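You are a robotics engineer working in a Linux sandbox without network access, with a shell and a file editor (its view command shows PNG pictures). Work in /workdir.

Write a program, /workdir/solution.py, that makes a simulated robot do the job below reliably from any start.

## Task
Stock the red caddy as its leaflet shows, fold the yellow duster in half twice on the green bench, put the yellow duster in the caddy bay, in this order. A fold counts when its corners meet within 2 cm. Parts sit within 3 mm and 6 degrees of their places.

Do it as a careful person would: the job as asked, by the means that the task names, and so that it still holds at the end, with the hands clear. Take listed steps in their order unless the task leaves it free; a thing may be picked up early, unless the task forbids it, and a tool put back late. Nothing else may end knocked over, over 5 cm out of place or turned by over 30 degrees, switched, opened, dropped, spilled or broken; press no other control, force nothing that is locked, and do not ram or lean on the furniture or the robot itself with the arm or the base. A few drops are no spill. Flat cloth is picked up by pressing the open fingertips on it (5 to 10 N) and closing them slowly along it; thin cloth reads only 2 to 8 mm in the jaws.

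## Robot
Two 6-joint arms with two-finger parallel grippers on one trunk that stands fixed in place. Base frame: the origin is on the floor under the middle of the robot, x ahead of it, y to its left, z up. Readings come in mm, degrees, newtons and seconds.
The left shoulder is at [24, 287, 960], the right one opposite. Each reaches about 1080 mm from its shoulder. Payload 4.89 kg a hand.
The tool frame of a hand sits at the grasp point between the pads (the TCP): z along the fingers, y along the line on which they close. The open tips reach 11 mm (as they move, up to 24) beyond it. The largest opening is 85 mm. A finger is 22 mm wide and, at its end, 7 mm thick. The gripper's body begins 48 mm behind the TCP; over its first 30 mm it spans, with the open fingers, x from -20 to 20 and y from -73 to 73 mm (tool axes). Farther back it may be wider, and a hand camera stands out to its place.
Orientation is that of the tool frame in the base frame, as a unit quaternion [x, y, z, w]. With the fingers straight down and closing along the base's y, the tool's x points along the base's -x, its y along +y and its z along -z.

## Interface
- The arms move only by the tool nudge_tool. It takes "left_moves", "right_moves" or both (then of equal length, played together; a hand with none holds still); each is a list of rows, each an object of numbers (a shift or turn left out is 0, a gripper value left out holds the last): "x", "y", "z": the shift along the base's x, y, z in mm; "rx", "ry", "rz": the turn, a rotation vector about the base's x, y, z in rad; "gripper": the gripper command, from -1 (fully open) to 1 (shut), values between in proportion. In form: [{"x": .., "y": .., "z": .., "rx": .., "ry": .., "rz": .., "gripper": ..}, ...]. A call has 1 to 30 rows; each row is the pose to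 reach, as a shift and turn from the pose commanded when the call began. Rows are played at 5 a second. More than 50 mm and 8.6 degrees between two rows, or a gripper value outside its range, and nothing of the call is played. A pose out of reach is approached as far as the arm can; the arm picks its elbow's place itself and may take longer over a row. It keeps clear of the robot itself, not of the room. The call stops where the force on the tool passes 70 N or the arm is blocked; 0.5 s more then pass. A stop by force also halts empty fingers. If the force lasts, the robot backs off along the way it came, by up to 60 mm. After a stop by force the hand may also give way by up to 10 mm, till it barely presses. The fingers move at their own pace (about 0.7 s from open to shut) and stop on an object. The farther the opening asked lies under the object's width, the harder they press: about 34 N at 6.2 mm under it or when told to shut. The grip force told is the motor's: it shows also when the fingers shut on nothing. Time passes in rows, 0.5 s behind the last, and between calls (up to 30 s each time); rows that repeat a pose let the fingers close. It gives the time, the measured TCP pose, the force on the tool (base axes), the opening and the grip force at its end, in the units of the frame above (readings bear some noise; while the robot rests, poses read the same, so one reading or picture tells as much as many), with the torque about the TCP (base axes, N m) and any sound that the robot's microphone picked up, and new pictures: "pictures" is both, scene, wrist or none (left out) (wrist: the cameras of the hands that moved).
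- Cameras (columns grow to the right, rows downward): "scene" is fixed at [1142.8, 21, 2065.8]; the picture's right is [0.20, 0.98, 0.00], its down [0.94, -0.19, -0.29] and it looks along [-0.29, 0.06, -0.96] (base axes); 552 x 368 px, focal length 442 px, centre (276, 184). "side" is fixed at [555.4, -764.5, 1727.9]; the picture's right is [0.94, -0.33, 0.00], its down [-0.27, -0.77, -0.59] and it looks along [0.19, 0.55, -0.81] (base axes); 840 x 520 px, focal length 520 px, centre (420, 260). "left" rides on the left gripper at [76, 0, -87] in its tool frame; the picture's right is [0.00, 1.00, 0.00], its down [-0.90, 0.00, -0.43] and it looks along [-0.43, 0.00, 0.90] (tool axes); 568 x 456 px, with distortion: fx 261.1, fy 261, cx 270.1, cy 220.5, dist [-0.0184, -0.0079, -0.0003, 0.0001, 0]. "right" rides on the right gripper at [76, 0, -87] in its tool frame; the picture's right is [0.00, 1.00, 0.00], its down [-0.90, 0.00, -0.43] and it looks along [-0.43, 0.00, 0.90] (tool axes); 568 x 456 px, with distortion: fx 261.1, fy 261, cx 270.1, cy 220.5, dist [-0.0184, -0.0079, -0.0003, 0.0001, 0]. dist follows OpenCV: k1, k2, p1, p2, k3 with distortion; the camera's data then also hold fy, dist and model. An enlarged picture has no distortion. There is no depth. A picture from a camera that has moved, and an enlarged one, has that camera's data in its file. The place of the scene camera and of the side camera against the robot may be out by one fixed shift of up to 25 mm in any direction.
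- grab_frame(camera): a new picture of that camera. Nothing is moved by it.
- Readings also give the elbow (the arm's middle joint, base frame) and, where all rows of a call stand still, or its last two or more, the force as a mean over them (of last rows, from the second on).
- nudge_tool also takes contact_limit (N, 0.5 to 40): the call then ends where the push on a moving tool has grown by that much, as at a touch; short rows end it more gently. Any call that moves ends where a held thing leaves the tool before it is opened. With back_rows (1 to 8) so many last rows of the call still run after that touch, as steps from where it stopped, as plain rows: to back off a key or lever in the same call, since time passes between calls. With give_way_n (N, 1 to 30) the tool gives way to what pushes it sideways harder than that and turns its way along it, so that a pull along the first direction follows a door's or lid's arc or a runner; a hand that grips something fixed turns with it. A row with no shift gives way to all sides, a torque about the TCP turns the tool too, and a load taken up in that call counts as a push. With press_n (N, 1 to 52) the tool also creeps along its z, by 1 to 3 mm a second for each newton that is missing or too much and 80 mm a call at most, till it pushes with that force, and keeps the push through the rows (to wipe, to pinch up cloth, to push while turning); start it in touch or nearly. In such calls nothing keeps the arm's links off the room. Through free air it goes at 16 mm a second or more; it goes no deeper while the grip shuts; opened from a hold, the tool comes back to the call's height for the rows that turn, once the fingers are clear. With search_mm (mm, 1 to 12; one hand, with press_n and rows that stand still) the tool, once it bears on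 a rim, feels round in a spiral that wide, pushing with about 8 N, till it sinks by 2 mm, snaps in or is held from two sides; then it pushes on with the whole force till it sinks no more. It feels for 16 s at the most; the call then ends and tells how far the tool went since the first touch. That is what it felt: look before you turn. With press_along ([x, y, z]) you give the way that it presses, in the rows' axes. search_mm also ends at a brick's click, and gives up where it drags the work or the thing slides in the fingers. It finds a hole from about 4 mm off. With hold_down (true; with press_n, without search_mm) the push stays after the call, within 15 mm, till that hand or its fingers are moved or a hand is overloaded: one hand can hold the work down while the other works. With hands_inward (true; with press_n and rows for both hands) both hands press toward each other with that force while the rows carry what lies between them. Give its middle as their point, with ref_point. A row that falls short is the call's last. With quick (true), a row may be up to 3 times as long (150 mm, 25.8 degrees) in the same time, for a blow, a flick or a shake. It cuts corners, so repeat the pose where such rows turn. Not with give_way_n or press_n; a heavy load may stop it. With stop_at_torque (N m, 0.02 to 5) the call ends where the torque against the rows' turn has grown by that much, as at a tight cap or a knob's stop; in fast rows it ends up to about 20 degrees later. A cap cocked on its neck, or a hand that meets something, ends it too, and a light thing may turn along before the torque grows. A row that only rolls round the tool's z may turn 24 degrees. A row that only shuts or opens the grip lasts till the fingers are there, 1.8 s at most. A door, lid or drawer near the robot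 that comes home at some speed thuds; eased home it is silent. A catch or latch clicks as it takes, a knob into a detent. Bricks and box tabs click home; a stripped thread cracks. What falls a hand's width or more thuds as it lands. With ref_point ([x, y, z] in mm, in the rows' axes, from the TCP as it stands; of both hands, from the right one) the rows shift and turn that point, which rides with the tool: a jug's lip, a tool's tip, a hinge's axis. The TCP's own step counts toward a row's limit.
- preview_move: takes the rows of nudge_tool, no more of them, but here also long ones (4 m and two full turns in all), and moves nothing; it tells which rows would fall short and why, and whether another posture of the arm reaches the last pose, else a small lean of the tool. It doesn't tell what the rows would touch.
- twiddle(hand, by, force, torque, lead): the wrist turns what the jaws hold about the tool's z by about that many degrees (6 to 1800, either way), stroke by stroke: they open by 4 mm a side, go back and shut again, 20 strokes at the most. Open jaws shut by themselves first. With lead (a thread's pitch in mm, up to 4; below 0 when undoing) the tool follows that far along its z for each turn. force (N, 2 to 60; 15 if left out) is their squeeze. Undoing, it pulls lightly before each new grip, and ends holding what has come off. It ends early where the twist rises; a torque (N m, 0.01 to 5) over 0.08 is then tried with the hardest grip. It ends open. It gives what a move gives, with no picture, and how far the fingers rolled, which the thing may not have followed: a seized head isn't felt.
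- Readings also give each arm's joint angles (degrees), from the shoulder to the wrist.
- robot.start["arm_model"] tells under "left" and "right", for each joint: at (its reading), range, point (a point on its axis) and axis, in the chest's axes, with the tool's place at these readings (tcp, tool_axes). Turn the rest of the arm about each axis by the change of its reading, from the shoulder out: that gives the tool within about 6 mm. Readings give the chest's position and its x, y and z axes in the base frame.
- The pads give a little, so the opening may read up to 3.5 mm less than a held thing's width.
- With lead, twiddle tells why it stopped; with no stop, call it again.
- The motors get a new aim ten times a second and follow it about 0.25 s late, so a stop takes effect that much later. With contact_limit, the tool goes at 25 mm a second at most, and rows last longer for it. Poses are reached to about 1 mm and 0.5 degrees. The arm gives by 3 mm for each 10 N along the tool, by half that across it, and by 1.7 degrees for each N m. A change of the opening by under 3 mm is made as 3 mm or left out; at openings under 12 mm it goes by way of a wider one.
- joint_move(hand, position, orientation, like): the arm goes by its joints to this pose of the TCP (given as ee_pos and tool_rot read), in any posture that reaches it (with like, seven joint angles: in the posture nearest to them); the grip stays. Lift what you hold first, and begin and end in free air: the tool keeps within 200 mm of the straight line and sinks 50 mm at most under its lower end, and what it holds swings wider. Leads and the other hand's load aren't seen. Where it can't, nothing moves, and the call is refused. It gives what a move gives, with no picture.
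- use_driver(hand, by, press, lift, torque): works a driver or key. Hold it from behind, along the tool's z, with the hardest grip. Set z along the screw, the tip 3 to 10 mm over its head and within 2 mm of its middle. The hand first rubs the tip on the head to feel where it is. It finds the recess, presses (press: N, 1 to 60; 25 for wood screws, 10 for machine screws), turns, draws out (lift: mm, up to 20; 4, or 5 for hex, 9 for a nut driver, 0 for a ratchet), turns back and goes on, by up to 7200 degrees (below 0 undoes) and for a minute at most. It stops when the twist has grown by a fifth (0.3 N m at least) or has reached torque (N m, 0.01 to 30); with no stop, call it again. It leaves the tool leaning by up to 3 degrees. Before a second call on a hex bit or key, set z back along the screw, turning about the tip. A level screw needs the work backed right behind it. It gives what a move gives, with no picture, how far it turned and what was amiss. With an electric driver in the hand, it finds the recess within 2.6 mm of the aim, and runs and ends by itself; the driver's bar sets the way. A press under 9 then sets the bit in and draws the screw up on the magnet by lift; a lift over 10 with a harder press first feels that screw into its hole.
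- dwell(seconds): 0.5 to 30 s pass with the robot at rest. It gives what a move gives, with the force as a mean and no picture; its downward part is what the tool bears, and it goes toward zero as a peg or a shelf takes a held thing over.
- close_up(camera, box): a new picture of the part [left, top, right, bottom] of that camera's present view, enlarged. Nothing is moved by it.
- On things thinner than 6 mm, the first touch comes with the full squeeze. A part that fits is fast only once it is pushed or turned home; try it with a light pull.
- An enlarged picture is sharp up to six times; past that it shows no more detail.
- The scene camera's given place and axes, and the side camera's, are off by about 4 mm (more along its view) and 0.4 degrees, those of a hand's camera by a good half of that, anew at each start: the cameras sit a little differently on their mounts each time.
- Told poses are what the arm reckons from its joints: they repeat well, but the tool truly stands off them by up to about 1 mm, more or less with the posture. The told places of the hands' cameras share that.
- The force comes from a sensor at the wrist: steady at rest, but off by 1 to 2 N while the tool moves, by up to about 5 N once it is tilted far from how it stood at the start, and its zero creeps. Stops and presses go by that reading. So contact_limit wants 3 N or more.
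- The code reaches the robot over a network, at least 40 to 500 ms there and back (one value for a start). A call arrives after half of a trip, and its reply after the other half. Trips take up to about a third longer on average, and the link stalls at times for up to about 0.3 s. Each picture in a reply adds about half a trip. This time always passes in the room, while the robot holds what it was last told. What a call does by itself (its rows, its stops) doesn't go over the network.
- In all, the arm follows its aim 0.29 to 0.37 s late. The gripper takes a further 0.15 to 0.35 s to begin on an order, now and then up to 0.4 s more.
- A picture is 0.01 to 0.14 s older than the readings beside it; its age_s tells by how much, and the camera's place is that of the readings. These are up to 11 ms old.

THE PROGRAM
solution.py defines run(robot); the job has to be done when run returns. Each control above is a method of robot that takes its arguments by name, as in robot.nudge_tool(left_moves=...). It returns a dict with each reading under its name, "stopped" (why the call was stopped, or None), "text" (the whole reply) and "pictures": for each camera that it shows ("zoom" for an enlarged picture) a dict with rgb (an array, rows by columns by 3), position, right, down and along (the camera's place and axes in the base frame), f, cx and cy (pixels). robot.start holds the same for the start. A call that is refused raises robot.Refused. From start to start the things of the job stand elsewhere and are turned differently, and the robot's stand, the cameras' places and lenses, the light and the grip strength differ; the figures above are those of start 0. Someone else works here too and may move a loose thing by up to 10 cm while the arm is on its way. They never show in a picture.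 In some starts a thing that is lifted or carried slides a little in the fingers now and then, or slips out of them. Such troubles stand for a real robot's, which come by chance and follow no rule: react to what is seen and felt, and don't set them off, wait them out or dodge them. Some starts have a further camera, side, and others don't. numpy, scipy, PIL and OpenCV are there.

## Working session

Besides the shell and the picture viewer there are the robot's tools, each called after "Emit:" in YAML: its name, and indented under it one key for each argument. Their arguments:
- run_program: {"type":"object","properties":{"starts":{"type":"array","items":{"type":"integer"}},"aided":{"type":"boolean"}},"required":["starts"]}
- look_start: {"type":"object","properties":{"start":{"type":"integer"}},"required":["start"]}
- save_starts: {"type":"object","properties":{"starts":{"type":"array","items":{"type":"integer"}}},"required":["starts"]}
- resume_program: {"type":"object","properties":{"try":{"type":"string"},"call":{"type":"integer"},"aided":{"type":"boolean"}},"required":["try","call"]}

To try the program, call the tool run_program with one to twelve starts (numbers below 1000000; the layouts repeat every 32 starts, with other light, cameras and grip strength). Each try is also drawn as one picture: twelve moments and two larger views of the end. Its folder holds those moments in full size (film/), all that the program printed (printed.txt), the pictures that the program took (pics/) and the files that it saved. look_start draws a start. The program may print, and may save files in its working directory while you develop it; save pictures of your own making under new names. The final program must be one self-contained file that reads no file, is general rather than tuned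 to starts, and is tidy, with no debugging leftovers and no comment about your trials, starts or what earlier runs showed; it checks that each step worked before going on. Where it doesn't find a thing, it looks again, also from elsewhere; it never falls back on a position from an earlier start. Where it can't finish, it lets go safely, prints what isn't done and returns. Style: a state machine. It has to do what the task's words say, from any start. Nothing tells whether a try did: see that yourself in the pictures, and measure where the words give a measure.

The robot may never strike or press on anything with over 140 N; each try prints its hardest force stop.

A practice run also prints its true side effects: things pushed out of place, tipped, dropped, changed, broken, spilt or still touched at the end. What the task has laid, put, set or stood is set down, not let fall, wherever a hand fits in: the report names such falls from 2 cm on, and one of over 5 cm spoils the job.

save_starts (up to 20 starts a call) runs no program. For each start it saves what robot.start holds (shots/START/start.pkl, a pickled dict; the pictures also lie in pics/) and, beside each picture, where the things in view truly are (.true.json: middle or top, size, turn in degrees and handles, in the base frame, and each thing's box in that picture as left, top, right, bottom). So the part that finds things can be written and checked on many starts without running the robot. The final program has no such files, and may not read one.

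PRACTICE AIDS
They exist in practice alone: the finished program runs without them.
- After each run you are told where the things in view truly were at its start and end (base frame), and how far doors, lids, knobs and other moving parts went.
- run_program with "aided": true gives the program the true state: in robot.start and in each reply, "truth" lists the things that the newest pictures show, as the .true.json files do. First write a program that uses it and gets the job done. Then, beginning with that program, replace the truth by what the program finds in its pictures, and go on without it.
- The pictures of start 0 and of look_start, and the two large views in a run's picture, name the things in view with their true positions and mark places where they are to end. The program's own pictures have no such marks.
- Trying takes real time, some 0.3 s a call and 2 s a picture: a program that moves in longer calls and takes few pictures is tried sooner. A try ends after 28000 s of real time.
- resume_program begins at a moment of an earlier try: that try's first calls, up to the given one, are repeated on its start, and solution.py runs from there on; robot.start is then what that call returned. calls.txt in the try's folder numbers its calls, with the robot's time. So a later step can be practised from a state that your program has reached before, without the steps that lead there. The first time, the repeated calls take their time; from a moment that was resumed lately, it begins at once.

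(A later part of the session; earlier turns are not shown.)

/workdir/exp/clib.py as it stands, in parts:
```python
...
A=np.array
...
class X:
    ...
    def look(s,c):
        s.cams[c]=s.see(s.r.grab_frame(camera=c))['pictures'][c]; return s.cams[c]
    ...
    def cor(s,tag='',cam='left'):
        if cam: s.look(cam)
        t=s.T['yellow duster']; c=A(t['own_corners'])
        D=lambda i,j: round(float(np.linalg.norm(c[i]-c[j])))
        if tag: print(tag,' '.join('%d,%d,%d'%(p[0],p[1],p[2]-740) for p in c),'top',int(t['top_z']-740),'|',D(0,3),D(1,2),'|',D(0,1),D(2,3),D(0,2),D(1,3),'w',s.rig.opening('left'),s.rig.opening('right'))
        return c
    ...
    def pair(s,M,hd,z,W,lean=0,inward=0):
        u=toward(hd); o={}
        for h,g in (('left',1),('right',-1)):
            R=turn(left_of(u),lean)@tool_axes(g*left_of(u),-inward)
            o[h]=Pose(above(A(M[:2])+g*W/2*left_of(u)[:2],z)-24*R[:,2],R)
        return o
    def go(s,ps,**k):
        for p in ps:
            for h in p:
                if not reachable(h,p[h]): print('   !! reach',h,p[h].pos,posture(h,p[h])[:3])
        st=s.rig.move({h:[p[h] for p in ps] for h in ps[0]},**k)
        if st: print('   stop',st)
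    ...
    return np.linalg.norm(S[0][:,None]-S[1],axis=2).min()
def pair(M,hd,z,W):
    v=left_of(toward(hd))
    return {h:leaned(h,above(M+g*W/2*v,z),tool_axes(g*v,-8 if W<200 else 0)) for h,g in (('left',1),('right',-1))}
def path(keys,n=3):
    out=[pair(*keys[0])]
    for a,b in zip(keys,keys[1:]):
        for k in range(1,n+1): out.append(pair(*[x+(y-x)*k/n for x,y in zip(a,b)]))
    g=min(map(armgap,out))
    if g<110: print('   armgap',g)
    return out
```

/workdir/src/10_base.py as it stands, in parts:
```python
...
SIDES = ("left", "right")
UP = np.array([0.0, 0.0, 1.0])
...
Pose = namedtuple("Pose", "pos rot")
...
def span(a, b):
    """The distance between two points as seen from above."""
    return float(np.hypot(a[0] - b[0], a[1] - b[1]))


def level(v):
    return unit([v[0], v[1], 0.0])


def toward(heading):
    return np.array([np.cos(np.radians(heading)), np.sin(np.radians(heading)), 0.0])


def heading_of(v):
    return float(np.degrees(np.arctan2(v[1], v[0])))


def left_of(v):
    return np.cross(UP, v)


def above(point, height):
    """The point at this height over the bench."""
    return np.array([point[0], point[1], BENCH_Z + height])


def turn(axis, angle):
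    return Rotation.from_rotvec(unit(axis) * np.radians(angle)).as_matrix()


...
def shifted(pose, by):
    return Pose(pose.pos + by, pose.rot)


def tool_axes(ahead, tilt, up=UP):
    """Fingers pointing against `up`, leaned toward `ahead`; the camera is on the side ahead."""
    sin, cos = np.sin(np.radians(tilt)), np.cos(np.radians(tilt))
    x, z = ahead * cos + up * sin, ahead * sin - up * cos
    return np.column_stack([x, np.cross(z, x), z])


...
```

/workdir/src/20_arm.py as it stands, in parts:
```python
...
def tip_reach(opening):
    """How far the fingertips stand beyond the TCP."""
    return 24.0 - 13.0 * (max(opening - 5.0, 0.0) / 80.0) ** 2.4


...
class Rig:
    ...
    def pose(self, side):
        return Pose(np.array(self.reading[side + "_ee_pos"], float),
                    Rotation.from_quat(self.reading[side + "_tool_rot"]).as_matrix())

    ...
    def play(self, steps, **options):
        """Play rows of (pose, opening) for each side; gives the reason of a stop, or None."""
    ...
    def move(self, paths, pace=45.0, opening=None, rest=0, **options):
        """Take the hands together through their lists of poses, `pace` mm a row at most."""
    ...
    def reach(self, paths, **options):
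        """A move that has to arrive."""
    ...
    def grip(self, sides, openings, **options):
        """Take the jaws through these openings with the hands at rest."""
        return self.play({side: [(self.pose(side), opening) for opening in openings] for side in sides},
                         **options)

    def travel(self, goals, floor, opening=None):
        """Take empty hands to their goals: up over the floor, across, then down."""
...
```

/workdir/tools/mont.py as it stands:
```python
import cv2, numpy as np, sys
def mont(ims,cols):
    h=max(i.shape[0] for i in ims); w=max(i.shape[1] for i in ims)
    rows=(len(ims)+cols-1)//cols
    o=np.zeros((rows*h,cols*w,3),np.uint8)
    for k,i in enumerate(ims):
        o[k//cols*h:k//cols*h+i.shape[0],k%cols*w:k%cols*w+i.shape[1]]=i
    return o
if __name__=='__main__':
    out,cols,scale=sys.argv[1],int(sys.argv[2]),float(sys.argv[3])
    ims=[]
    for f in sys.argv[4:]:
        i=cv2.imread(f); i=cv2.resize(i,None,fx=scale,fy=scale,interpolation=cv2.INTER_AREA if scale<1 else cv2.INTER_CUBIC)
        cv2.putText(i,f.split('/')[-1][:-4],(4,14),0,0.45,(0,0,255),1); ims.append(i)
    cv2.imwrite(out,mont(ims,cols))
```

View /tmp/a.png

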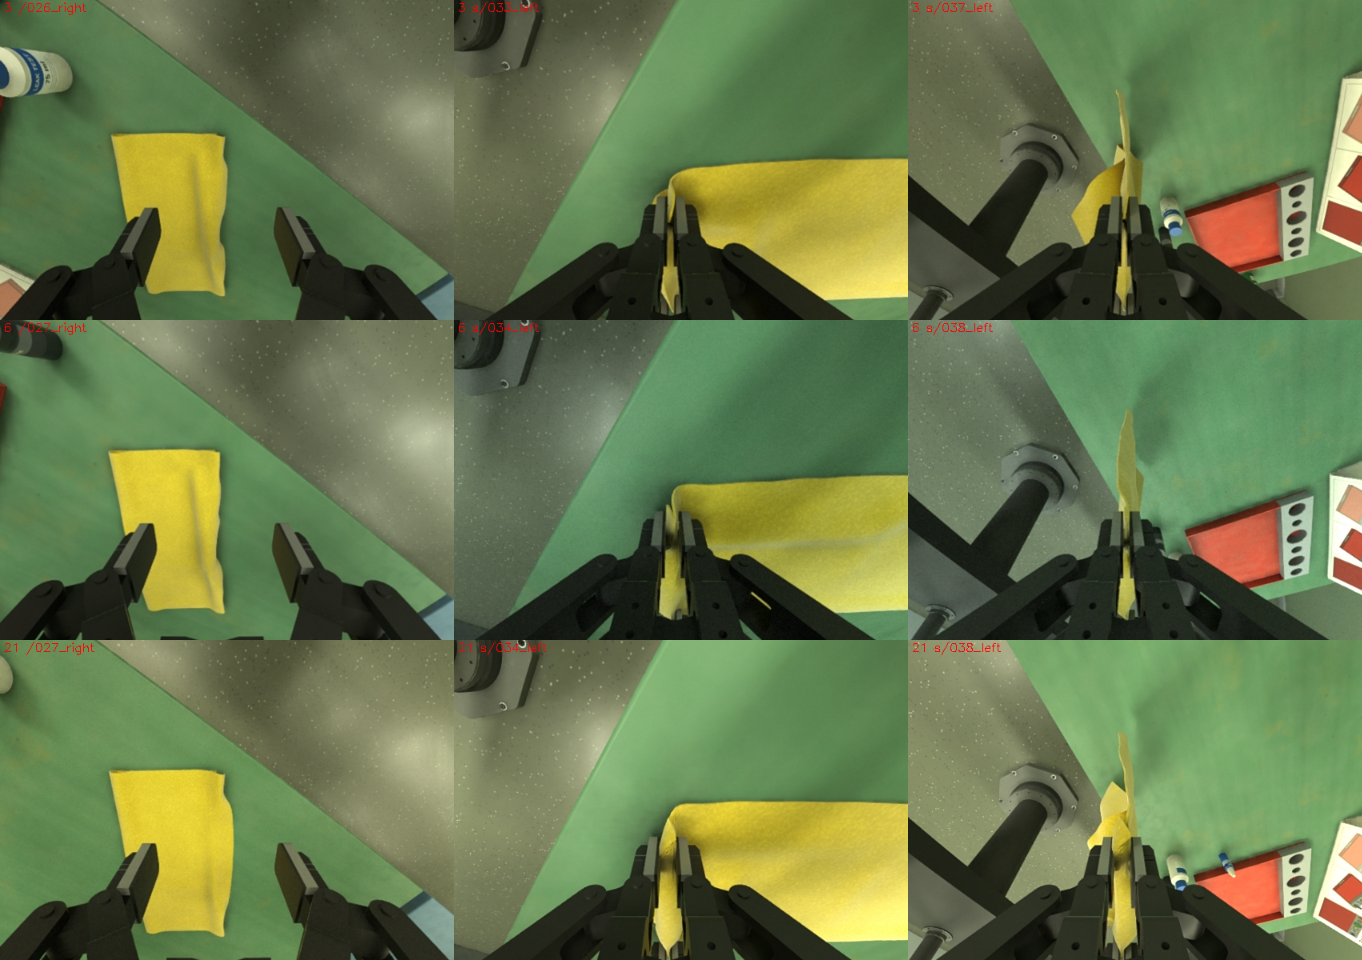

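```bash
cd /workdir; python3 - <<'E'
s=open('exp/clib.py').read()
s=s.replace("def pair(M,hd,z,W):","def pair(M,hd,z,W,lean=0):").replace("tool_axes(g*v,-8 if W<200 else 0))","turn(v,lean)@tool_axes(g*v,-8 if W<200 else 0))")
s+='''
def pinch(x,P,R,w,n=7):
    rig=x.rig; tip=lambda h,z:Pose(above(P[h],z)-22*R[h][:,2],R[h])
    if any(span(rig.pose(h).pos,P[h])>60 for h in P): rig.travel({h:tip(h,120) for h in P},860,opening=w)
    rig.reach({h:[tip(h,40),tip(h,18)] for h in P},opening=w)
    rig.grip(list(P),[w]*7,press_n=n,press_along=[0,0,-1])
    rig.grip(list(P),list(np.linspace(w,0,10))+[0,0],press_n=n,press_along=[0,0,-1])
def spread(x,u,V,sides=SIDES):
    rig=x.rig
    rig.grip(sides,[None]*4,press_n=V['n'],press_along=[0,0,-1]); p={s:rig.pose(s) for s in sides}; top=V['w']-V.get('less',6)
    rig.play({s:[(shifted(p[s],-u*(o-4)/2),o) for o in list(np.linspace(8,top,7))+[top,top]] for s in sides},press_n=V['n'],press_along=[0,0,-1])
    rig.move({s:[shifted(rig.pose(s),UP*60)] for s in sides},pace=20)
def fold(x,P,hd,W,O,H,a,V,free,sp):
    rig=x.rig; v=left_of(toward(hd)); w=V['w']
    pinch(x,P,{'left':tool_axes(v,sp),'right':tool_axes(-v,sp)},w); x.cor('pinched')
    M=(P['left']+P['right'])/2; u=toward(H); L=296-a-w/2+8; R=L-146; end=a+w/2-6
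    x.go([pair(M,hd,25,span(P['left'],P['right'])),pair(M,hd,50,W)],pace=12)
    x.go(path([(M,hd,50,W),(M+toward(hd)*60,hd,L+25,W),(O,H,L+25,W)]),pace=25,rest=4); x.cor('hang')
    x.go(path([(O,H,L+25,W),(O+u*15,H,L-18,W),(O+u*144,H,R+3,W)]),pace=15); T,H=free(x.cor(''),H); u=toward(H)
    x.go(path([(T+u*(144-R*np.sin(t)),H,R*np.cos(t)+3,W) for t in np.radians([10,30,50,62])],1),pace=14); T,H=free(x.cor(''),H); u=toward(H); x.look('right')
    if V['land']=='over':
        x.go([pair(T+u*(end-12),H,26,W),pair(T+u*(end-12),H,17,W),pair(T+u*end,H,7,W)],pace=6)
    else:
        x.go([pair(T+u*end,H,35,W,25),pair(T+u*end,H,9,W,25),pair(T+u*end,H,8,W,0)],pace=8)
    x.cor('over'); spread(x,u,V)
    x.go([pair(T,H,150,W)],opening=70); c=x.cor('up'); x.look('right'); return c,H
'''
open('exp/clib.py','w').write(s)
E
cat > exp/c5.py <<'E'
VAR={ (701,452):dict(f=2,w=44,n=3,land='over'), (687,395):dict(f=2,w=44,n=3,land='lean'), (671,399):dict(f=6,w=44,n=5,land='over'),
      (699,284):dict(f=6,w=50,n=3,land='lean')}
def run(robot):
    x=X(robot); rig=x.rig; c=x.cor('',None)
    V=VAR[min(VAR,key=lambda k:span(k,c[0]))]; print(V); ins=14; a=V['w']/2+V['f']
    u=level(c[3]+c[2]-c[0]-c[1]); v=left_of(u)
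    P={'left':c[0]+level(c[3]-c[0])*a-v*ins,'right':c[1]+level(c[2]-c[1])*a+v*ins}
    y0=max(x.cad.origin[1]+185,90); H=-55; O=A([x.edge+25,y0+116,0])+148*left_of(toward(H))
    c,H=fold(x,P,heading_of(u),266,O,H,a,V,lambda c,H:((c[2]+c[3])/2,heading_of(left_of(c[2]-c[3]))),0)
    u=toward(H); v=left_of(u); B=u*max(c[1]@u,c[2]@u)+v*max(c[1]@v,c[2]@v); wid=144-(B-c[2])@u; ins=16
    P={'left':B+v*a+u*ins,'right':B+v*a+u*(wid-ins)}; H2=-25; O=A([x.edge+60,y0+130,0])
    c,H=fold(x,P,H+90,wid-2*ins,O,H2,a,V,lambda c,H:((c[0]+c[3])/2-left_of(toward(H))*144/2,H),-8)
E
./mk exp/clib.py exp/c5.py
```

```text
(no output)
```

Emit:
run_program:
  starts: [3,6,7,21]
  aided: true

```text
start 3: the program ran to its end; ended at 84 s after 43 calls; force stops 0; side effects: none; picture: runs/019_start3/film.png
truly, at the start (base frame, mm): oil dropper middle [745.0, -437.0, 791.0], turned 178.0 degrees; thread locker middle [623.0, -201.0, 775.0], turned 165.0 degrees; grease pot middle [823.0, -419.0, 767.0], turned 32.0 degrees; sealant stick middle [644.0, -258.0, 777.0], turned -150.0 degrees; leak tester middle [686.0, 4.0, 787.0], turned -146.0 degrees; graphite puffer middle [644.0, -83.0, 778.0], turned 92.0 degrees; yellow duster middle [808.0, 284.0, 742.0], its own corners [[701.0, 452.0, 741.0], [632.0, 202.0, 741.0], [908.0, 101.0, 741.0], [990.0, 386.0, 741.0]], 94% lying open; green bench top [946.0, 110.0, 740.0], turned -90.0 degrees; caddy bay top [824.0, -190.0, 744.0], turned -90.0 degrees; red caddy middle [856.0, -190.0, 753.0], turned -90.0 degrees
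truly, at the end (base frame, mm): oil dropper middle [745.0, -437.0, 791.0], turned 178.0 degrees; thread locker middle [623.0, -201.0, 775.0], turned 165.0 degrees; grease pot middle [823.0, -419.0, 767.0], turned 32.0 degrees; sealant stick middle [644.0, -258.0, 777.0], turned -150.0 degrees; leak tester middle [686.0, 4.0, 787.0], turned -146.0 degrees; graphite puffer middle [644.0, -83.0, 778.0], turned 92.0 degrees; yellow duster middle [705.0, 186.0, 752.0], its own corners [[706.0, 304.0, 741.0], [716.0, 235.0, 742.0], [757.0, 102.0, 745.0], [699.0, 215.0, 741.0]], 30% lying open; green bench top [946.0, 110.0, 740.0], turned -90.0 degrees; caddy bay top [824.0, -190.0, 744.0], turned -90.0 degrees; red caddy middle [856.0, -190.0, 753.0], turned -90.0 degrees
{'f': 2, 'w': 44, 'n': 3, 'land': 'over'}
pinched 714,448,0 645,198,1 892,106,1 974,393,1 top 25 | 266 264 | 259 298 386 382 w 4.4 4.4
hang 868,384,273 633,214,267 639,194,30 877,369,28 top 298 | 246 238 | 290 295 384 375 w 2.5 2.5
over 891,343,4 665,160,3 647,172,1 875,364,1 top 27 | 27 22 | 291 298 298 293 w 2.5 2.5
up 870,366,8 645,184,3 643,178,1 870,367,1 top 29 | 7 7 | 289 295 295 290 w 69.9 69.9
pinched 853,365,8 663,194,8 662,190,1 857,360,1 top 31 | 9 8 | 256 259 259 255 w 12.0 1.5
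hang 692,311,31 692,290,286 672,119,138 701,208,1 top 301 | 108 227 | 256 166 221 297 w 11.2 1.5
over 705,305,1 739,241,11 758,101,5 701,211,1 top 39 | 94 141 | 73 124 211 49 w 11.6 1.5
up 706,304,1 716,235,2 757,102,5 699,215,1 top 44 | 89 139 | 70 127 208 26 w 69.5 70.5

start 6: the program crashed; ended at 51 s after 23 calls; force stops 0; side effects: none; picture: runs/019_start6/film.png
truly, at the start (base frame, mm): oil dropper middle [774.0, -410.0, 791.0], turned 138.0 degrees; thread locker middle [624.0, -311.0, 775.0], turned -6.0 degrees; grease pot middle [644.0, -390.0, 767.0], turned -153.0 degrees; sealant stick middle [649.0, -188.0, 777.0], turned -80.0 degrees; leak tester middle [663.0, -128.0, 787.0], turned -118.0 degrees; graphite puffer middle [645.0, -11.0, 778.0], turned 109.0 degrees; yellow duster middle [830.0, 257.0, 742.0], its own corners [[687.0, 395.0, 741.0], [678.0, 136.0, 741.0], [970.0, 103.0, 741.0], [983.0, 398.0, 741.0]], 94% lying open; green bench top [946.0, 110.0, 740.0], turned -90.0 degrees; caddy bay top [823.0, -190.0, 744.0], turned -90.0 degrees; red caddy middle [856.0, -190.0, 753.0], turned -90.0 degrees
truly, at the end (base frame, mm): oil dropper middle [774.0, -410.0, 791.0], turned 138.0 degrees; thread locker middle [624.0, -311.0, 775.0], turned -6.0 degrees; grease pot middle [644.0, -390.0, 767.0], turned -153.0 degrees; sealant stick middle [649.0, -188.0, 777.0], turned -80.0 degrees; leak tester middle [663.0, -128.0, 787.0], turned -118.0 degrees; graphite puffer middle [645.0, -11.0, 778.0], turned 109.0 degrees; yellow duster middle [773.0, 242.0, 742.0], its own corners [[879.0, 347.0, 760.0], [632.0, 199.0, 748.0], [614.0, 223.0, 742.0], [862.0, 377.0, 741.0]], 46% lying open; green bench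 top [946.0, 110.0, 740.0], turned -90.0 degrees; caddy bay top [823.0, -190.0, 744.0], turned -90.0 degrees; red caddy middle [856.0, -190.0, 753.0], turned -90.0 degrees
{'f': 2, 'w': 44, 'n': 3, 'land': 'lean'}
pinched 702,396,1 690,136,1 955,104,1 964,403,1 top 23 | 262 267 | 260 299 386 383 w 3.6 2.9
hang 865,381,271 634,213,266 631,206,28 872,373,26 top 297 | 245 238 | 286 293 380 374 w 2.0 2.9
over 878,352,3 650,173,3 631,194,2 859,376,1 top 23 | 31 28 | 290 292 293 291 w 2.0 2.9
up 879,347,20 632,199,8 614,223,2 862,377,1 top 20 | 39 31 | 288 292 293 291 w 70.7 70.7
Traceback (most recent call last):
  File "solution.py", line 611, in run
    c,H=fold(x,P,H+90,wid-2*ins,O,H2,a,V,lambda c,H:((c[0]+c[3])/2-left_of(toward(H))*144/2,H),-8)
        ~~~~^^^^^^^^^^^^^^^^^^^^^^^^^^^^^^^^^^^^^^^^^^^^^^^^^^^^^^^^^^^^^^^^^^^^^^^^^^^^^^^^^^^^^^
  File "solution.py", line 588, in fold
    pinch(x,P,{'left':tool_axes(v,sp),'right':tool_axes(-v,sp)},w); x.cor('pinched')
    ~~~~~^^^^^^^^^^^^^^^^^^^^^^^^^^^^^^^^^^^^^^^^^^^^^^^^^^^^^^^^^
  File "solution.py", line 577, in pinch
    if any(span(rig.pose(h).pos,P[h])>60 for h in P): rig.travel({h:tip(h,120) for h in P},860,opening=w)
                                                      ~~~~~~~~~~^^^^^^^^^^^^^^^^^^^^^^^^^^^^^^^^^^^^^^^^^
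  File "solution.py", line 388, in travel
    self.reach(paths, opening=opening)
    ~~~~~~~~~~^^^^^^^^^^^^^^^^^^^^^^^^
  File "solution.py", line 357, in reach
    raise Setback(f"the {side} hand fell short")
<run_path>.Setback: the right hand fell short

start 7: the program ran to its end; ended at 84 s after 43 calls; force stops 0; side effects: none; picture: runs/019_start7/film.png
truly, at the start (base frame, mm): oil dropper middle [682.0, -394.0, 791.0], turned 53.0 degrees; thread locker middle [803.0, -400.0, 775.0], turned -12.0 degrees; grease pot middle [644.0, -156.0, 767.0], turned -156.0 degrees; sealant stick middle [668.0, -246.0, 777.0], turned -62.0 degrees; leak tester middle [710.0, 5.0, 787.0], turned -36.0 degrees; graphite puffer middle [632.0, -39.0, 778.0], turned 117.0 degrees; yellow duster middle [828.0, 277.0, 742.0], its own corners [[671.0, 399.0, 741.0], [690.0, 140.0, 741.0], [984.0, 139.0, 741.0], [964.0, 434.0, 741.0]], 94% lying open; green bench top [946.0, 110.0, 740.0], turned -90.0 degrees; caddy bay top [823.0, -190.0, 744.0], turned -90.0 degrees
truly, at the end (base frame, mm): oil dropper middle [682.0, -394.0, 791.0], turned 53.0 degrees; thread locker middle [803.0, -400.0, 775.0], turned -12.0 degrees; grease pot middle [644.0, -156.0, 767.0], turned -156.0 degrees; sealant stick middle [668.0, -246.0, 777.0], turned -62.0 degrees; leak tester middle [710.0, 5.0, 787.0], turned -36.0 degrees; graphite puffer middle [632.0, -39.0, 778.0], turned 117.0 degrees; yellow duster middle [739.0, 194.0, 747.0], its own corners [[728.0, 272.0, 753.0], [723.0, 262.0, 747.0], [744.0, 240.0, 744.0], [689.0, 283.0, 741.0]], 27% lying open; green bench top [946.0, 110.0, 740.0], turned -90.0 degrees; caddy bay top [823.0, -190.0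, 744.0], turned -90.0 degrees; red caddy middle [856.0, -190.0, 753.0], turned -90.0 degrees
{'f': 6, 'w': 44, 'n': 5, 'land': 'over'}
pinched 687,399,0 705,142,1 969,137,1 949,435,1 top 26 | 264 264 | 258 299 385 381 w 2.3 3.2
hang 868,382,266 633,213,264 635,199,25 873,375,23 top 294 | 243 239 | 289 296 382 377 w 2.3 2.3
over 895,342,3 659,172,3 637,197,2 877,368,1 top 28 | 32 33 | 291 295 296 293 w 2.3 2.3
up 875,367,4 643,191,3 636,192,1 860,383,1 top 31 | 22 7 | 291 294 296 290 w 70.8 70.4
pinched 851,357,3 662,209,1 653,204,1 851,372,1 top 23 | 15 10 | 240 260 250 250 w 3.9 1.6
hang 687,298,38 695,287,272 698,287,261 696,283,21 top 295 | 24 11 | 234 240 224 251 w 3.9 1.6
over 732,273,16 751,252,1 746,237,3 697,278,1 top 30 | 38 16 | 32 64 41 60 w 3.9 1.6
up 728,272,13 723,262,7 744,240,4 689,283,1 top 31 | 42 31 | 13 70 37 40 w 69.9 70.8

start 21: the program ran to its end; ended at 101 s after 43 calls; force stops 0; side effects: none; picture: runs/019_start21/film.png
truly, at the start (base frame, mm): oil dropper middle [721.0, -518.0, 791.0], turned -170.0 degrees; thread locker middle [801.0, -98.0, 775.0], turned 139.0 degrees; grease pot middle [649.0, -299.0, 767.0], turned -77.0 degrees; sealant stick middle [788.0, -497.0, 777.0], turned -49.0 degrees; leak tester middle [683.0, -60.0, 787.0], turned 50.0 degrees; graphite puffer middle [644.0, -124.0, 778.0], turned 97.0 degrees; yellow duster middle [839.0, 143.0, 742.0], its own corners [[699.0, 284.0, 741.0], [685.0, 26.0, 741.0], [976.0, -13.0, 741.0], [994.0, 282.0, 741.0]], 93% lying open; green bench top [946.0, 10.0, 740.0], turned -90.0 degrees; caddy bay top [824.0, -290.0, 744.0], turned -90.0 degrees; red caddy middle [856.0, -290.0, 753.0], turned -90.0 degrees
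truly, at the end (base frame, mm): oil dropper middle [721.0, -518.0, 791.0], turned -170.0 degrees; thread locker middle [801.0, -98.0, 775.0], turned 139.0 degrees; grease pot middle [649.0, -299.0, 767.0], turned -77.0 degrees; sealant stick middle [788.0, -497.0, 777.0], turned -49.0 degrees; leak tester middle [683.0, -60.0, 787.0], turned 50.0 degrees; graphite puffer middle [644.0, -124.0, 778.0], turned 97.0 degrees; yellow duster middle [749.0, 231.0, 752.0], its own corners [[710.0, 314.0, 741.0], [765.0, 281.0, 747.0], [675.0, 267.0, 741.0], [743.0, 318.0, 741.0]], 26% lying open; green bench top [946.0, 10.0, 740.0], turned -90.0 degrees; caddy bay top [824.0, -290.0, 744.0], turned -90.0 degrees
{'f': 6, 'w': 50, 'n': 3, 'land': 'lean'}
pinched 725,283,0 702,24,1 959,-12,1 975,286,1 top 23 | 250 260 | 260 298 377 378 w 2.2 2.2
hang 864,377,260 633,216,259 631,197,19 870,372,19 top 288 | 241 241 | 282 296 380 372 w 2.2 2.2
over 889,328,5 662,159,2 640,187,1 864,369,1 top 31 | 48 36 | 283 289 286 291 w 2.2 2.2
up 870,354,8 648,177,2 638,186,1 830,393,1 top 29 | 56 13 | 284 282 287 282 w 69.9 70.3
pinched 863,351,13 662,190,2 647,188,1 830,393,1 top 28 | 55 15 | 258 275 271 264 w 8.1 0.0
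hang 708,341,35 685,279,264 635,284,52 747,317,1 top 284 | 57 218 | 238 127 94 273 w 3.0 0.0
over 709,310,1 764,288,3 677,262,1 741,316,1 top 54 | 33 91 | 59 84 58 36 w 3.0 0.0
up 710,314,1 765,281,7 675,267,1 743,318,1 top 58 | 33 91 | 64 85 59 43 w 70.3 70.7
```

```bash
cd /workdir; cat > tools/idx.py <<'E'
# idx.py run pattern crop(l,t,r,b) scale idx... : pictures number idx (of those matching pattern) for each start of run
import glob,sys,cv2,os
from mont import mont
run,pat,crop,sc=sys.argv[1:5]; l,t,r,b=map(int,crop.split(',')); ks=list(map(int,sys.argv[5:])); ims=[]
ds=sorted(glob.glob(f'/workdir/runs/{run}_*'),key=lambda d:int(d.split('start')[-1]))
for k in ks:
    for d in ds:
        f=sorted(glob.glob(f'{d}/pics/*{pat}.png'))
        f=f[min(k,len(f)-1)]; i=cv2.resize(cv2.imread(f)[t:b,l:r],None,fx=float(sc),fy=float(sc),interpolation=cv2.INTER_CUBIC)
        cv2.putText(i,d.split('start')[-1]+' '+f.split('/')[-1][:-4],(4,14),0,0.5,(0,0,255),1); ims.append(i)
if os.path.exists('/tmp/a.png'): os.remove('/tmp/a.png')
cv2.imwrite('/tmp/a.png',mont(ims,len(ds) if len(ds)>1 else min(len(ks),4)))
E
cd tools; python3 idx.py 019 right 100,120,350,400 1.3 2 4
```

```text
(no output)
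```

View /tmp/a.png

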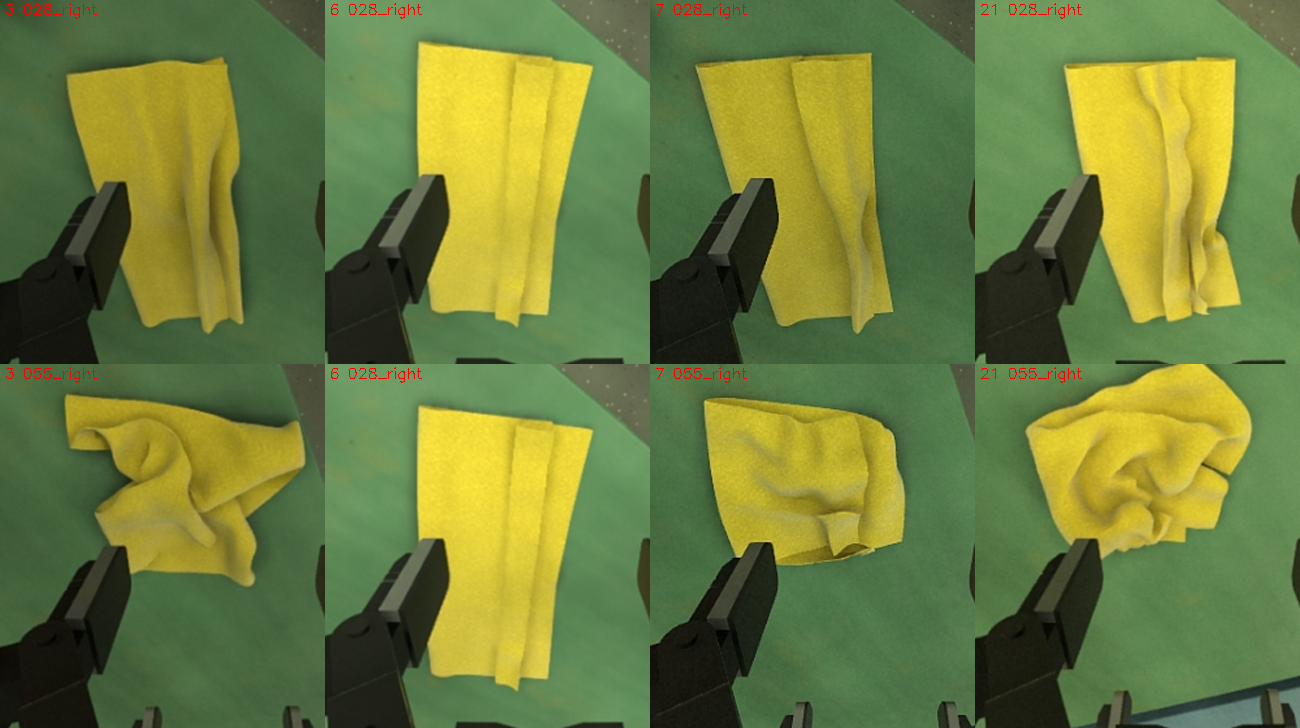

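```bash
cd /workdir; python3 - <<'E'
s=open('exp/clib.py').read()
s=s[:s.index('def spread(')]
s=s.replace("turn(v,lean)@tool_axes(g*v,-8 if W<200 else 0)","turn(v,lean)@tool_axes(g*v,-9 if W<200 else 0)")
s+='''
def fold1(x,V,off):
    rig=x.rig; c=x.cor('',None); ins=13; a=16; W=268
    u=level(c[3]+c[2]-c[0]-c[1]); v=left_of(u); hd=heading_of(u)
    P={'left':c[0]+level(c[3]-c[0])*a-v*ins,'right':c[1]+level(c[2]-c[1])*a+v*ins}
    y0=max(x.cad.origin[1]+185,80); H=-90; O=A([x.edge+off+148,y0+140,0])
    pinch(x,P,{'left':tool_axes(v,0),'right':tool_axes(-v,0)},42)
    M=(P['left']+P['right'])/2; u=toward(H); K=V.get('K',132)
    x.go([pair(M,hd,25,span(P['left'],P['right'])),pair(M,hd,50,W)],pace=12)
    x.go(path([(M,hd,50,W),(M+toward(hd)*60,hd,290,W),(O,H,290,W)],4),pace=25,rest=4)
    x.go(path([(O,H,290,W),(O+u*15,H,258,W),(O+u*K,H,272-K,W)]),pace=15); c=x.cor(''); T=(c[2]+c[3])/2; H=heading_of(left_of(c[2]-c[3])); u=toward(H)
    x.go(path([(T+u*p,H,z,W) for p,z in ((110,132),(70,105),(38,55))],1),pace=14); c=x.cor(''); T=(c[2]+c[3])/2
    x.go([pair(T+u*20,H,14,W)],pace=10); x.cor('over')
    rig.grip(SIDES,[10,20,30,40,40])
    rig.move({s:[shifted(rig.pose(s),UP*60)] for s in SIDES},pace=20)
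    x.go([pair(T,H,150,W)],opening=70); c=x.cor('fold1'); x.look('right'); return c
def slide(x,N,hd,over):
    rig=x.rig; u=toward(hd); P=N+u*42; G=A([x.edge-over+42,P[1],0]); w=75
    rig.travel({'left':Pose(A([560,520,950.]),tool_axes(toward(90),0))},860)
    at=lambda P,hd,z:Pose(above(P,z+tip_reach(w)),tool_axes(-toward(hd),0))
    rig.travel({'right':at(P,hd,80)},820,opening=w); rig.reach({'right':[at(P,hd,14)]})
    rig.grip(['right'],[w]*6,press_n=4); z=rig.pose('right').pos[2]-740-tip_reach(w)
    rig.move({'right':[at(G,0,z)]},pace=6,rest=1,press_n=4)
    rig.move({'right':[at(G,0,100)]},pace=20); c=x.cor('slid','right'); return c,A([x.edge,P[1],0])
def faces(x,E,W,V):
    rig=x.rig; L=V.get('L',-80)
    x.go(path([(E-[60,0,0],0,120,W,0),(E-[60,0,0],0,70,W,-40),(E-[60,0,0],0,3,W,L)]),opening=64); x.look('left')
    x.go([pair(E-[4,0,0],0,3,W,L)],pace=20,rest=1); x.look('left')
    rig.grip(SIDES,[50,40,30,20,10,0,0,0]); x.cor('faces'); return L
'''
open('exp/clib.py','w').write(s)
E
cat > exp/c6.py <<'E'
VAR={ (701,452):dict(over=24,slide=1), (687,395):dict(over=24,slide=0), (671,399):dict(over=30,slide=1,K=125), (699,284):dict(over=24,slide=1,K=138,L=-70)}
def run(robot):
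    x=X(robot); rig=x.rig; c=x.cor('',None)
    V=VAR[min(VAR,key=lambda k:span(k,c[0]))]; print(V); over=V['over']
    c=fold1(x,V,8 if V['slide'] else -over)
    hd=heading_of(c[0]+c[3]-c[1]-c[2]); wid=143; N=(c[1]+c[2])/2-left_of(toward(hd))*wid/2; E=A([x.edge,N[1],0]); W=wid-30
    if V['slide']: c,E=slide(x,N,hd,over)
    rig.travel(pair(E-[60,0,0],0,120,W,0),860)
    L=faces(x,E,W,V); u=toward(0); O=E+u*12; hang=296-over+4
    x.go(path([(E-u*4,0,3,W,L),(E-u*4,0,60,W,-50),(E+u*60,0,hang+20,W,-20),(O-u*20,0,hang+20,W,-20)]),pace=20,rest=4); x.cor('hang')
    x.go(path([(O-u*20,0,hang+20,W,-20),(O-u*15,0,hang-10,W,-20),(O+u*35,0,hang-15,W,-20),(O+u*145,0,hang-135,W,-10)]),pace=15); c=x.cor('laid')
    T=(c[0]+c[3])/2-[0,wid/2,0]
    x.go(path([(T+u*p,0,z,W,l) for p,z,l in ((120,130,-10),(75,105,-25),(42,55,-40))],1),pace=14); c=x.cor('near'); T=(c[0]+c[3])/2-[0,wid/2,0]
    x.go([pair(T+u*(over-6),0,17,W,-55)],pace=10); x.cor('over')
    rig.grip(SIDES,[12,12,12])
    x.go([pair(T-u*20,0,19,W,-55)],pace=8); x.go([pair(T-u*30,0,150,W,0)],opening=70); x.cor('fold2'); x.look('right')
E
./mk exp/clib.py exp/c6.py
```

```text
(no output)
```

Emit:
run_program:
  starts: [3,6,7,21]
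  aided: true

```text
start 3: the program ran to its end; ended at 96 s after 47 calls; force stops 0; side effects: caddy graphite on the floor; picture: runs/020_start3/film.png
truly, at the start (base frame, mm): oil dropper middle [745.0, -437.0, 791.0], turned 178.0 degrees; thread locker middle [623.0, -201.0, 775.0], turned 165.0 degrees; grease pot middle [823.0, -419.0, 767.0], turned 32.0 degrees; sealant stick middle [644.0, -258.0, 777.0], turned -150.0 degrees; leak tester middle [686.0, 4.0, 787.0], turned -146.0 degrees; graphite puffer middle [644.0, -83.0, 778.0], turned 92.0 degrees; yellow duster middle [808.0, 284.0, 742.0], its own corners [[701.0, 452.0, 741.0], [632.0, 202.0, 741.0], [908.0, 101.0, 741.0], [990.0, 386.0, 741.0]], 94% lying open; green bench top [946.0, 110.0, 740.0], turned -90.0 degrees; caddy bay top [824.0, -190.0, 744.0], turned -90.0 degrees; red caddy middle [856.0, -190.0, 753.0], turned -90.0 degrees
truly, at the end (base frame, mm): oil dropper middle [745.0, -437.0, 791.0], turned 178.0 degrees; thread locker middle [623.0, -201.0, 775.0], turned 165.0 degrees; grease pot middle [823.0, -419.0, 767.0], turned 32.0 degrees; sealant stick middle [644.0, -258.0, 777.0], turned -150.0 degrees; leak tester middle [689.0, 9.0, 787.0], turned -146.0 degrees; graphite puffer middle [261.0, -87.0, 14.0], turned 91.0 degrees; yellow duster middle [730.0, 151.0, 742.0], its own corners [[877.0, 233.0, 741.0], [584.0, 224.0, 741.0], [582.0, 209.0, 741.0], [879.0, 209.0, 741.0]], 55% lying open; green bench top [946.0, 110.0, 740.0], turned -90.0 degrees; caddy bay top [824.0, -190.0, 744.0], turned -90.0 degrees; red caddy middle [856.0, -190.0, 753.0], turned -90.0 degrees; caddy leaflet middle [1140.0, -68.0, 873.0], turned -94.0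 degrees
{'over': 24, 'slide': 1}
   !! reach left [ 893.6  220.6 1053.9] (np.float64(790.9610604678891), np.float64(175.766535661869), np.float64(-0.9648746630695895))
   !! reach left [ 893.6  220.6 1053.9] (np.float64(790.9610604678891), np.float64(175.766535661869), np.float64(-0.9648746630695895))
   !! reach left [ 894.4  215.4 1043.3] (np.float64(797.7544176371196), np.float64(175.35507372719053), np.float64(-0.6359151974274867))
   !! reach left [ 894.4  210.4 1032.6] (np.float64(794.690471810523), np.float64(175.0191265245693), np.float64(-0.6350070150172056))
   !! reach left [ 894.4  205.4 1021.9] (np.float64(791.7858477521523), np.float64(174.6838316822793), np.float64(-0.6340809410840956))
   !! reach left [895.2 166.2 982.7] (np.float64(797.9723150626623), np.float64(172.01188874969893), np.float64(-0.3099618239213958))
   !! reach left [894.5 174.8 819. ] (np.float64(766.0778553396681), np.float64(171.71484457420692), np.float64(0.0))
   !! reach left [894.3 192.8 778. ] (np.float64(756.5752639211235), np.float64(172.90774904934605), np.float64(0.0))
over 908,193,14 616,190,15 612,208,2 908,214,1 top 29 | 25 23 | 292 296 297 293 w 2.5 2.9
   !! reach left [894.  212.8 914. ] (np.float64(774.0527456237438), np.float64(174.24507666818332), np.float64(0.0))
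fold1 904,225,1 616,218,2 611,208,2 908,213,1 top 24 | 13 11 | 288 297 293 292 w 70.5 70.9
slid 877,233,1 584,224,1 582,209,1 879,209,1 top 11 | 24 15 | 293 297 296 295 w 70.5 74.9
faces 877,233,1 584,224,1 582,209,1 879,209,1 top 11 | 24 15 | 293 297 296 295 w 0.0 0.0
hang 877,233,1 584,224,1 582,209,1 879,209,1 top 11 | 24 15 | 293 297 296 295 w 0.0 0.0
laid 877,233,1 584,224,1 582,209,1 879,209,1 top 11 | 24 15 | 293 297 296 295 w 0.0 0.0
near 877,233,1 584,224,1 582,209,1 879,209,1 top 11 | 24 15 | 293 297 296 295 w 0.0 0.0
   stop stopped in row 6 (right hand): the arm was blocked (forearm on something outside); the commanded pose is now the measured one
over 877,233,1 584,224,1 582,209,1 879,209,1 top 11 | 24 15 | 293 297 296 295 w 0.0 0.0
fold2 877,233,1 584,224,1 582,209,1 879,209,1 top 11 | 24 15 | 293 297 296 295 w 70.9 70.9

start 6: the program ran to its end; ended at 88 s after 40 calls; force stops 0; side effects: none; picture: runs/020_start6/film.png
truly, at the start (base frame, mm): oil dropper middle [774.0, -410.0, 791.0], turned 138.0 degrees; thread locker middle [624.0, -311.0, 775.0], turned -6.0 degrees; grease pot middle [644.0, -390.0, 767.0], turned -153.0 degrees; sealant stick middle [649.0, -188.0, 777.0], turned -80.0 degrees; leak tester middle [663.0, -128.0, 787.0], turned -118.0 degrees; graphite puffer middle [645.0, -11.0, 778.0], turned 109.0 degrees; yellow duster middle [830.0, 257.0, 742.0], its own corners [[687.0, 395.0, 741.0], [678.0, 136.0, 741.0], [970.0, 103.0, 741.0], [983.0, 398.0, 741.0]], 94% lying open; green bench top [946.0, 110.0, 740.0], turned -90.0 degrees; caddy bay top [823.0, -190.0, 744.0], turned -90.0 degrees; red caddy middle [856.0, -190.0, 753.0], turned -90.0 degrees
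truly, at the end (base frame, mm): oil dropper middle [774.0, -410.0, 791.0], turned 138.0 degrees; thread locker middle [624.0, -311.0, 775.0], turned -6.0 degrees; grease pot middle [644.0, -390.0, 767.0], turned -153.0 degrees; sealant stick middle [649.0, -188.0, 777.0], turned -80.0 degrees; leak tester middle [630.0, -159.0, 787.0], turned -115.0 degrees; graphite puffer middle [645.0, -11.0, 778.0], turned 107.0 degrees; yellow duster middle [727.0, 151.0, 743.0], its own corners [[865.0, 226.0, 741.0], [582.0, 214.0, 740.0], [578.0, 206.0, 740.0], [874.0, 215.0, 741.0]], 50% lying open; green bench top [946.0, 110.0, 740.0], turned -90.0 degrees; caddy bay top [823.0, -190.0, 744.0], turned -90.0 degrees; red caddy middle [856.0, -190.0, 753.0], turned -90.0 degrees; caddy leaflet middle [1157.0, -222.0, 873.0], turned -86.0 degrees
{'over': 24, 'slide': 0}
   !! reach left [ 864.  220. 1054.] (np.float64(792.361782105956), np.float64(175.33861699124006), np.float64(0.0))
   !! reach left [ 864.  220. 1054.] (np.float64(792.361782105956), np.float64(175.33861699124006), np.float64(0.0))
   !! reach left [ 864.   215.  1043.3] (np.float64(789.0250191716435), np.float64(174.98973515108625), np.float64(0.0))
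   !! reach left [ 864.   210.  1032.7] (np.float64(785.84705896033), np.float64(174.6415719547165), np.float64(0.0))
   !! reach left [ 864.  205. 1022.] (np.float64(782.8298523955172), np.float64(174.29414973038183), np.float64(0.0))
   !! reach left [864.  166.  982.7] (np.float64(778.8029817374528), np.float64(171.61208473486175), np.float64(0.0))
   !! reach left [861.5 175.6 819. ] (np.float64(734.1003792899406), np.float64(170.70245752564486), np.float64(0.0))
   !! reach left [860.5 193.6 778. ] (np.float64(723.5147683696723), np.float64(171.93532303938207), np.float64(0.0))
over 874,194,14 583,186,14 578,206,0 874,215,1 top 28 | 25 25 | 291 296 297 293 w 2.9 2.3
   !! reach left [860.  213.6 914. ] (np.float64(741.5782493821716), np.float64(173.32446244462164), np.float64(0.0))
fold1 868,228,1 582,214,0 578,206,0 874,215,1 top 25 | 14 9 | 286 296 291 292 w 70.0 70.4
faces 868,228,1 582,214,0 578,206,0 874,215,1 top 25 | 14 9 | 286 296 291 292 w 0.0 0.0
hang 868,228,1 582,214,0 578,206,0 874,215,1 top 25 | 14 9 | 286 296 291 292 w 0.0 0.0
laid 868,228,1 582,214,0 578,206,0 874,215,1 top 25 | 14 9 | 286 296 291 292 w 0.0 0.0
near 868,228,1 582,214,0 578,206,0 874,215,1 top 25 | 14 9 | 286 296 291 292 w 0.0 0.0
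   stop stopped in row 6 (right hand): the arm was blocked (forearm on something outside); the commanded pose is now the measured one
over 868,228,1 582,214,0 578,206,0 874,215,1 top 25 | 14 9 | 286 296 291 292 w 0.0 0.0
   stop stopped in row 9 (right hand): the arm was blocked (forearm on something outside); the commanded pose is now the measured one
fold2 865,226,1 582,214,0 578,206,0 874,215,1 top 25 | 14 9 | 283 296 288 292 w 70.0 70.0

start 7: the program ran to its end; ended at 100 s after 48 calls; force stops 0; side effects: none; picture: runs/020_start7/film.png
truly, at the start (base frame, mm): oil dropper middle [682.0, -394.0, 791.0], turned 53.0 degrees; thread locker middle [803.0, -400.0, 775.0], turned -12.0 degrees; grease pot middle [644.0, -156.0, 767.0], turned -156.0 degrees; sealant stick middle [668.0, -246.0, 777.0], turned -62.0 degrees; leak tester middle [710.0, 5.0, 787.0], turned -36.0 degrees; graphite puffer middle [632.0, -39.0, 778.0], turned 117.0 degrees; yellow duster middle [828.0, 277.0, 742.0], its own corners [[671.0, 399.0, 741.0], [690.0, 140.0, 741.0], [984.0, 139.0, 741.0], [964.0, 434.0, 741.0]], 94% lying open; green bench top [946.0, 110.0, 740.0], turned -90.0 degrees; caddy bay top [823.0, -190.0, 744.0], turned -90.0 degrees
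truly, at the end (base frame, mm): oil dropper middle [682.0, -394.0, 791.0], turned 53.0 degrees; thread locker middle [803.0, -400.0, 775.0], turned -12.0 degrees; grease pot middle [644.0, -156.0, 767.0], turned -156.0 degrees; sealant stick middle [668.0, -246.0, 777.0], turned -62.0 degrees; leak tester middle [710.0, 5.0, 787.0], turned -36.0 degrees; graphite puffer middle [631.0, -39.0, 778.0], turned 125.0 degrees; yellow duster middle [724.0, 152.0, 742.0], its own corners [[870.0, 235.0, 741.0], [576.0, 224.0, 742.0], [576.0, 210.0, 740.0], [873.0, 209.0, 741.0]], 56% lying open; green bench top [946.0, 110.0, 740.0], turned -90.0 degrees; caddy bay top [823.0, -190.0, 744.0], turned -90.0 degrees; red caddy middle [856.0, -190.0, 753.0], turned -90.0 degrees; caddy leaflet middle [1166.0, -195.0, 873.0], turned -85.0 degrees
{'over': 30, 'slide': 1, 'K': 125}
   !! reach left [ 893.6  220.6 1053.9] (np.float64(790.9610604678891), np.float64(175.766535661869), np.float64(-0.9648746630695895))
   !! reach left [ 893.6  220.6 1053.9] (np.float64(790.9610604678891), np.float64(175.766535661869), np.float64(-0.9648746630695895))
   !! reach left [ 894.4  215.4 1043.3] (np.float64(797.7544176371196), np.float64(175.35507372719053), np.float64(-0.6359151974274867))
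   !! reach left [ 894.4  210.4 1032.6] (np.float64(794.690471810523), np.float64(175.0191265245693), np.float64(-0.6350070150172056))
   !! reach left [ 894.4  205.4 1021.9] (np.float64(791.7858477521523), np.float64(174.6838316822793), np.float64(-0.6340809410840956))
   !! reach left [895.2 168.6 985. ] (np.float64(798.0932737356059), np.float64(172.16543025404744), np.float64(-0.3102042118296459))
   !! reach left [894.  174.8 819. ] (np.float64(765.5967320812864), np.float64(171.71267213713628), np.float64(0.0))
   !! reach left [893.3 192.8 778. ] (np.float64(755.6025235593206), np.float64(172.9025517270126), np.float64(0.0))
over 908,194,13 615,189,14 611,209,2 907,214,1 top 28 | 23 24 | 293 296 298 293 w 2.8 2.3
   !! reach left [893.  212.8 914. ] (np.float64(773.1038259868147), np.float64(174.24140608437114), np.float64(0.0))
fold1 902,226,1 614,217,1 611,209,2 907,214,1 top 23 | 13 9 | 288 296 291 293 w 70.8 70.4
slid 870,235,1 576,224,2 576,210,0 873,209,1 top 12 | 26 14 | 294 297 295 297 w 70.8 75.7
faces 870,235,1 576,224,2 576,210,0 873,209,1 top 12 | 26 14 | 294 297 295 297 w 0.0 0.0
hang 870,235,1 576,224,2 576,210,0 873,209,1 top 11 | 26 14 | 294 297 295 297 w 0.0 0.0
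laid 870,235,1 576,224,2 576,210,0 873,209,1 top 12 | 26 14 | 294 297 295 297 w 0.0 0.0
near 870,235,1 576,224,2 576,210,0 873,209,1 top 12 | 26 14 | 294 297 295 297 w 0.0 0.0
   stop stopped in row 5 (right hand): the arm was blocked (forearm on something outside); the commanded pose is now the measured one
over 870,235,1 576,224,2 576,210,0 873,209,1 top 12 | 26 14 | 294 297 295 297 w 0.0 0.0
   stop stopped in row 5 (right hand): the arm was blocked (forearm on something outside); the commanded pose is now the measured one
fold2 870,235,1 576,224,2 576,210,0 873,209,1 top 12 | 26 14 | 294 297 295 297 w 70.8 70.4

start 21: the program ran to its end; ended at 96 s after 46 calls; force stops 0; side effects: none; picture: runs/020_start21/film.png
truly, at the start (base frame, mm): oil dropper middle [721.0, -518.0, 791.0], turned -170.0 degrees; thread locker middle [801.0, -98.0, 775.0], turned 139.0 degrees; grease pot middle [649.0, -299.0, 767.0], turned -77.0 degrees; sealant stick middle [788.0, -497.0, 777.0], turned -49.0 degrees; leak tester middle [683.0, -60.0, 787.0], turned 50.0 degrees; graphite puffer middle [644.0, -124.0, 778.0], turned 97.0 degrees; yellow duster middle [839.0, 143.0, 742.0], its own corners [[699.0, 284.0, 741.0], [685.0, 26.0, 741.0], [976.0, -13.0, 741.0], [994.0, 282.0, 741.0]], 93% lying open; green bench top [946.0, 10.0, 740.0], turned -90.0 degrees; caddy bay top [824.0, -290.0, 744.0], turned -90.0 degrees; red caddy middle [856.0, -290.0, 753.0], turned -90.0 degrees
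truly, at the end (base frame, mm): oil dropper middle [721.0, -518.0, 791.0], turned -170.0 degrees; thread locker middle [801.0, -98.0, 775.0], turned 139.0 degrees; grease pot middle [649.0, -299.0, 767.0], turned -77.0 degrees; sealant stick middle [788.0, -497.0, 777.0], turned -49.0 degrees; leak tester middle [683.0, -60.0, 787.0], turned 50.0 degrees; graphite puffer middle [644.0, -124.0, 778.0], turned 97.0 degrees; yellow duster middle [670.0, 161.0, 744.0], its own corners [[604.0, 246.0, 741.0], [608.0, 248.0, 742.0], [604.0, 226.0, 745.0], [597.0, 213.0, 741.0]], 29% lying open; green bench top [946.0, 10.0, 740.0], turned -90.0 degrees; caddy bay top [824.0, -290.0, 744.0], turned -90.0 degrees
{'over': 24, 'slide': 1, 'K': 138, 'L': -70}
   !! reach left [ 893.6  220.6 1053.9] (np.float64(790.9610604678891), np.float64(175.766535661869), np.float64(-0.9648746630695895))
   !! reach left [ 893.6  220.6 1053.9] (np.float64(790.9610604678891), np.float64(175.766535661869), np.float64(-0.9648746630695895))
   !! reach left [ 894.4  215.4 1043.3] (np.float64(797.7544176371196), np.float64(175.35507372719053), np.float64(-0.6359151974274867))
   !! reach left [ 894.4  210.4 1032.6] (np.float64(794.690471810523), np.float64(175.0191265245693), np.float64(-0.6350070150172056))
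   !! reach left [ 894.4  205.4 1021.9] (np.float64(791.7858477521523), np.float64(174.6838316822793), np.float64(-0.6340809410840956))
   !! reach left [895.2 164.2 980.7] (np.float64(797.8788567652796), np.float64(171.88042432461617), np.float64(-0.3097527381036162))
   !! reach left [893.7 176.7 819. ] (np.float64(764.8091381894177), np.float64(171.44757478563116), np.float64(0.0))
   !! reach left [893.4 194.7 778. ] (np.float64(755.2141160708924), np.float64(172.64155987928157), np.float64(0.0))
over 908,195,13 614,190,15 611,209,2 907,217,1 top 27 | 25 23 | 294 296 298 295 w 2.2 3.0
   !! reach left [893.  214.7 914. ] (np.float64(772.639405273276), np.float64(173.98039777455168), np.float64(0.0))
fold1 905,229,1 613,219,3 611,209,2 907,216,1 top 16 | 13 10 | 292 296 295 294 w 70.3 70.7
slid 882,239,1 587,226,2 586,209,2 883,212,1 top 12 | 27 17 | 295 297 298 296 w 70.3 75.5
faces 879,238,1 583,230,3 585,209,5 880,211,1 top 9 | 27 21 | 296 295 295 298 w 2.2 2.2
hang 625,237,17 591,225,305 600,208,309 611,211,13 top 312 | 30 20 | 290 296 294 293 w 2.2 2.2
laid 607,247,1 752,227,151 760,209,153 599,214,1 top 156 | 34 20 | 210 221 219 215 w 2.2 2.2
near 605,246,1 631,242,59 637,224,65 597,213,1 top 69 | 34 20 | 64 76 75 73 w 2.2 2.2
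over 604,246,1 607,242,19 610,223,24 597,213,1 top 27 | 34 20 | 19 28 33 36 w 2.2 2.2
fold2 604,246,1 608,248,2 604,226,5 597,213,1 top 18 | 34 23 | 5 15 20 37 w 70.7 69.9
```

```bash
cd /workdir; ls runs/020_start3/film; rm /tmp/a.png; python3 tools/mont.py /tmp/a.png 3 0.55 runs/020_start3/film/0[7-9]* runs/020_start3/film/10* runs/020_start21/film/0[78]* $(ls runs/020_start3/pics/*left.png | sed -n '6,7p') $(ls runs/020_start21/pics/*left.png | sed -n '8p')
```

```text
00_0s.png
01_0s.png
02_17s.png
03_27s.png
04_35s.png
05_40s.png
06_53s.png
07_60s.png
08_68s.png
09_77s.png
10_93s.png
11_96s.png
```

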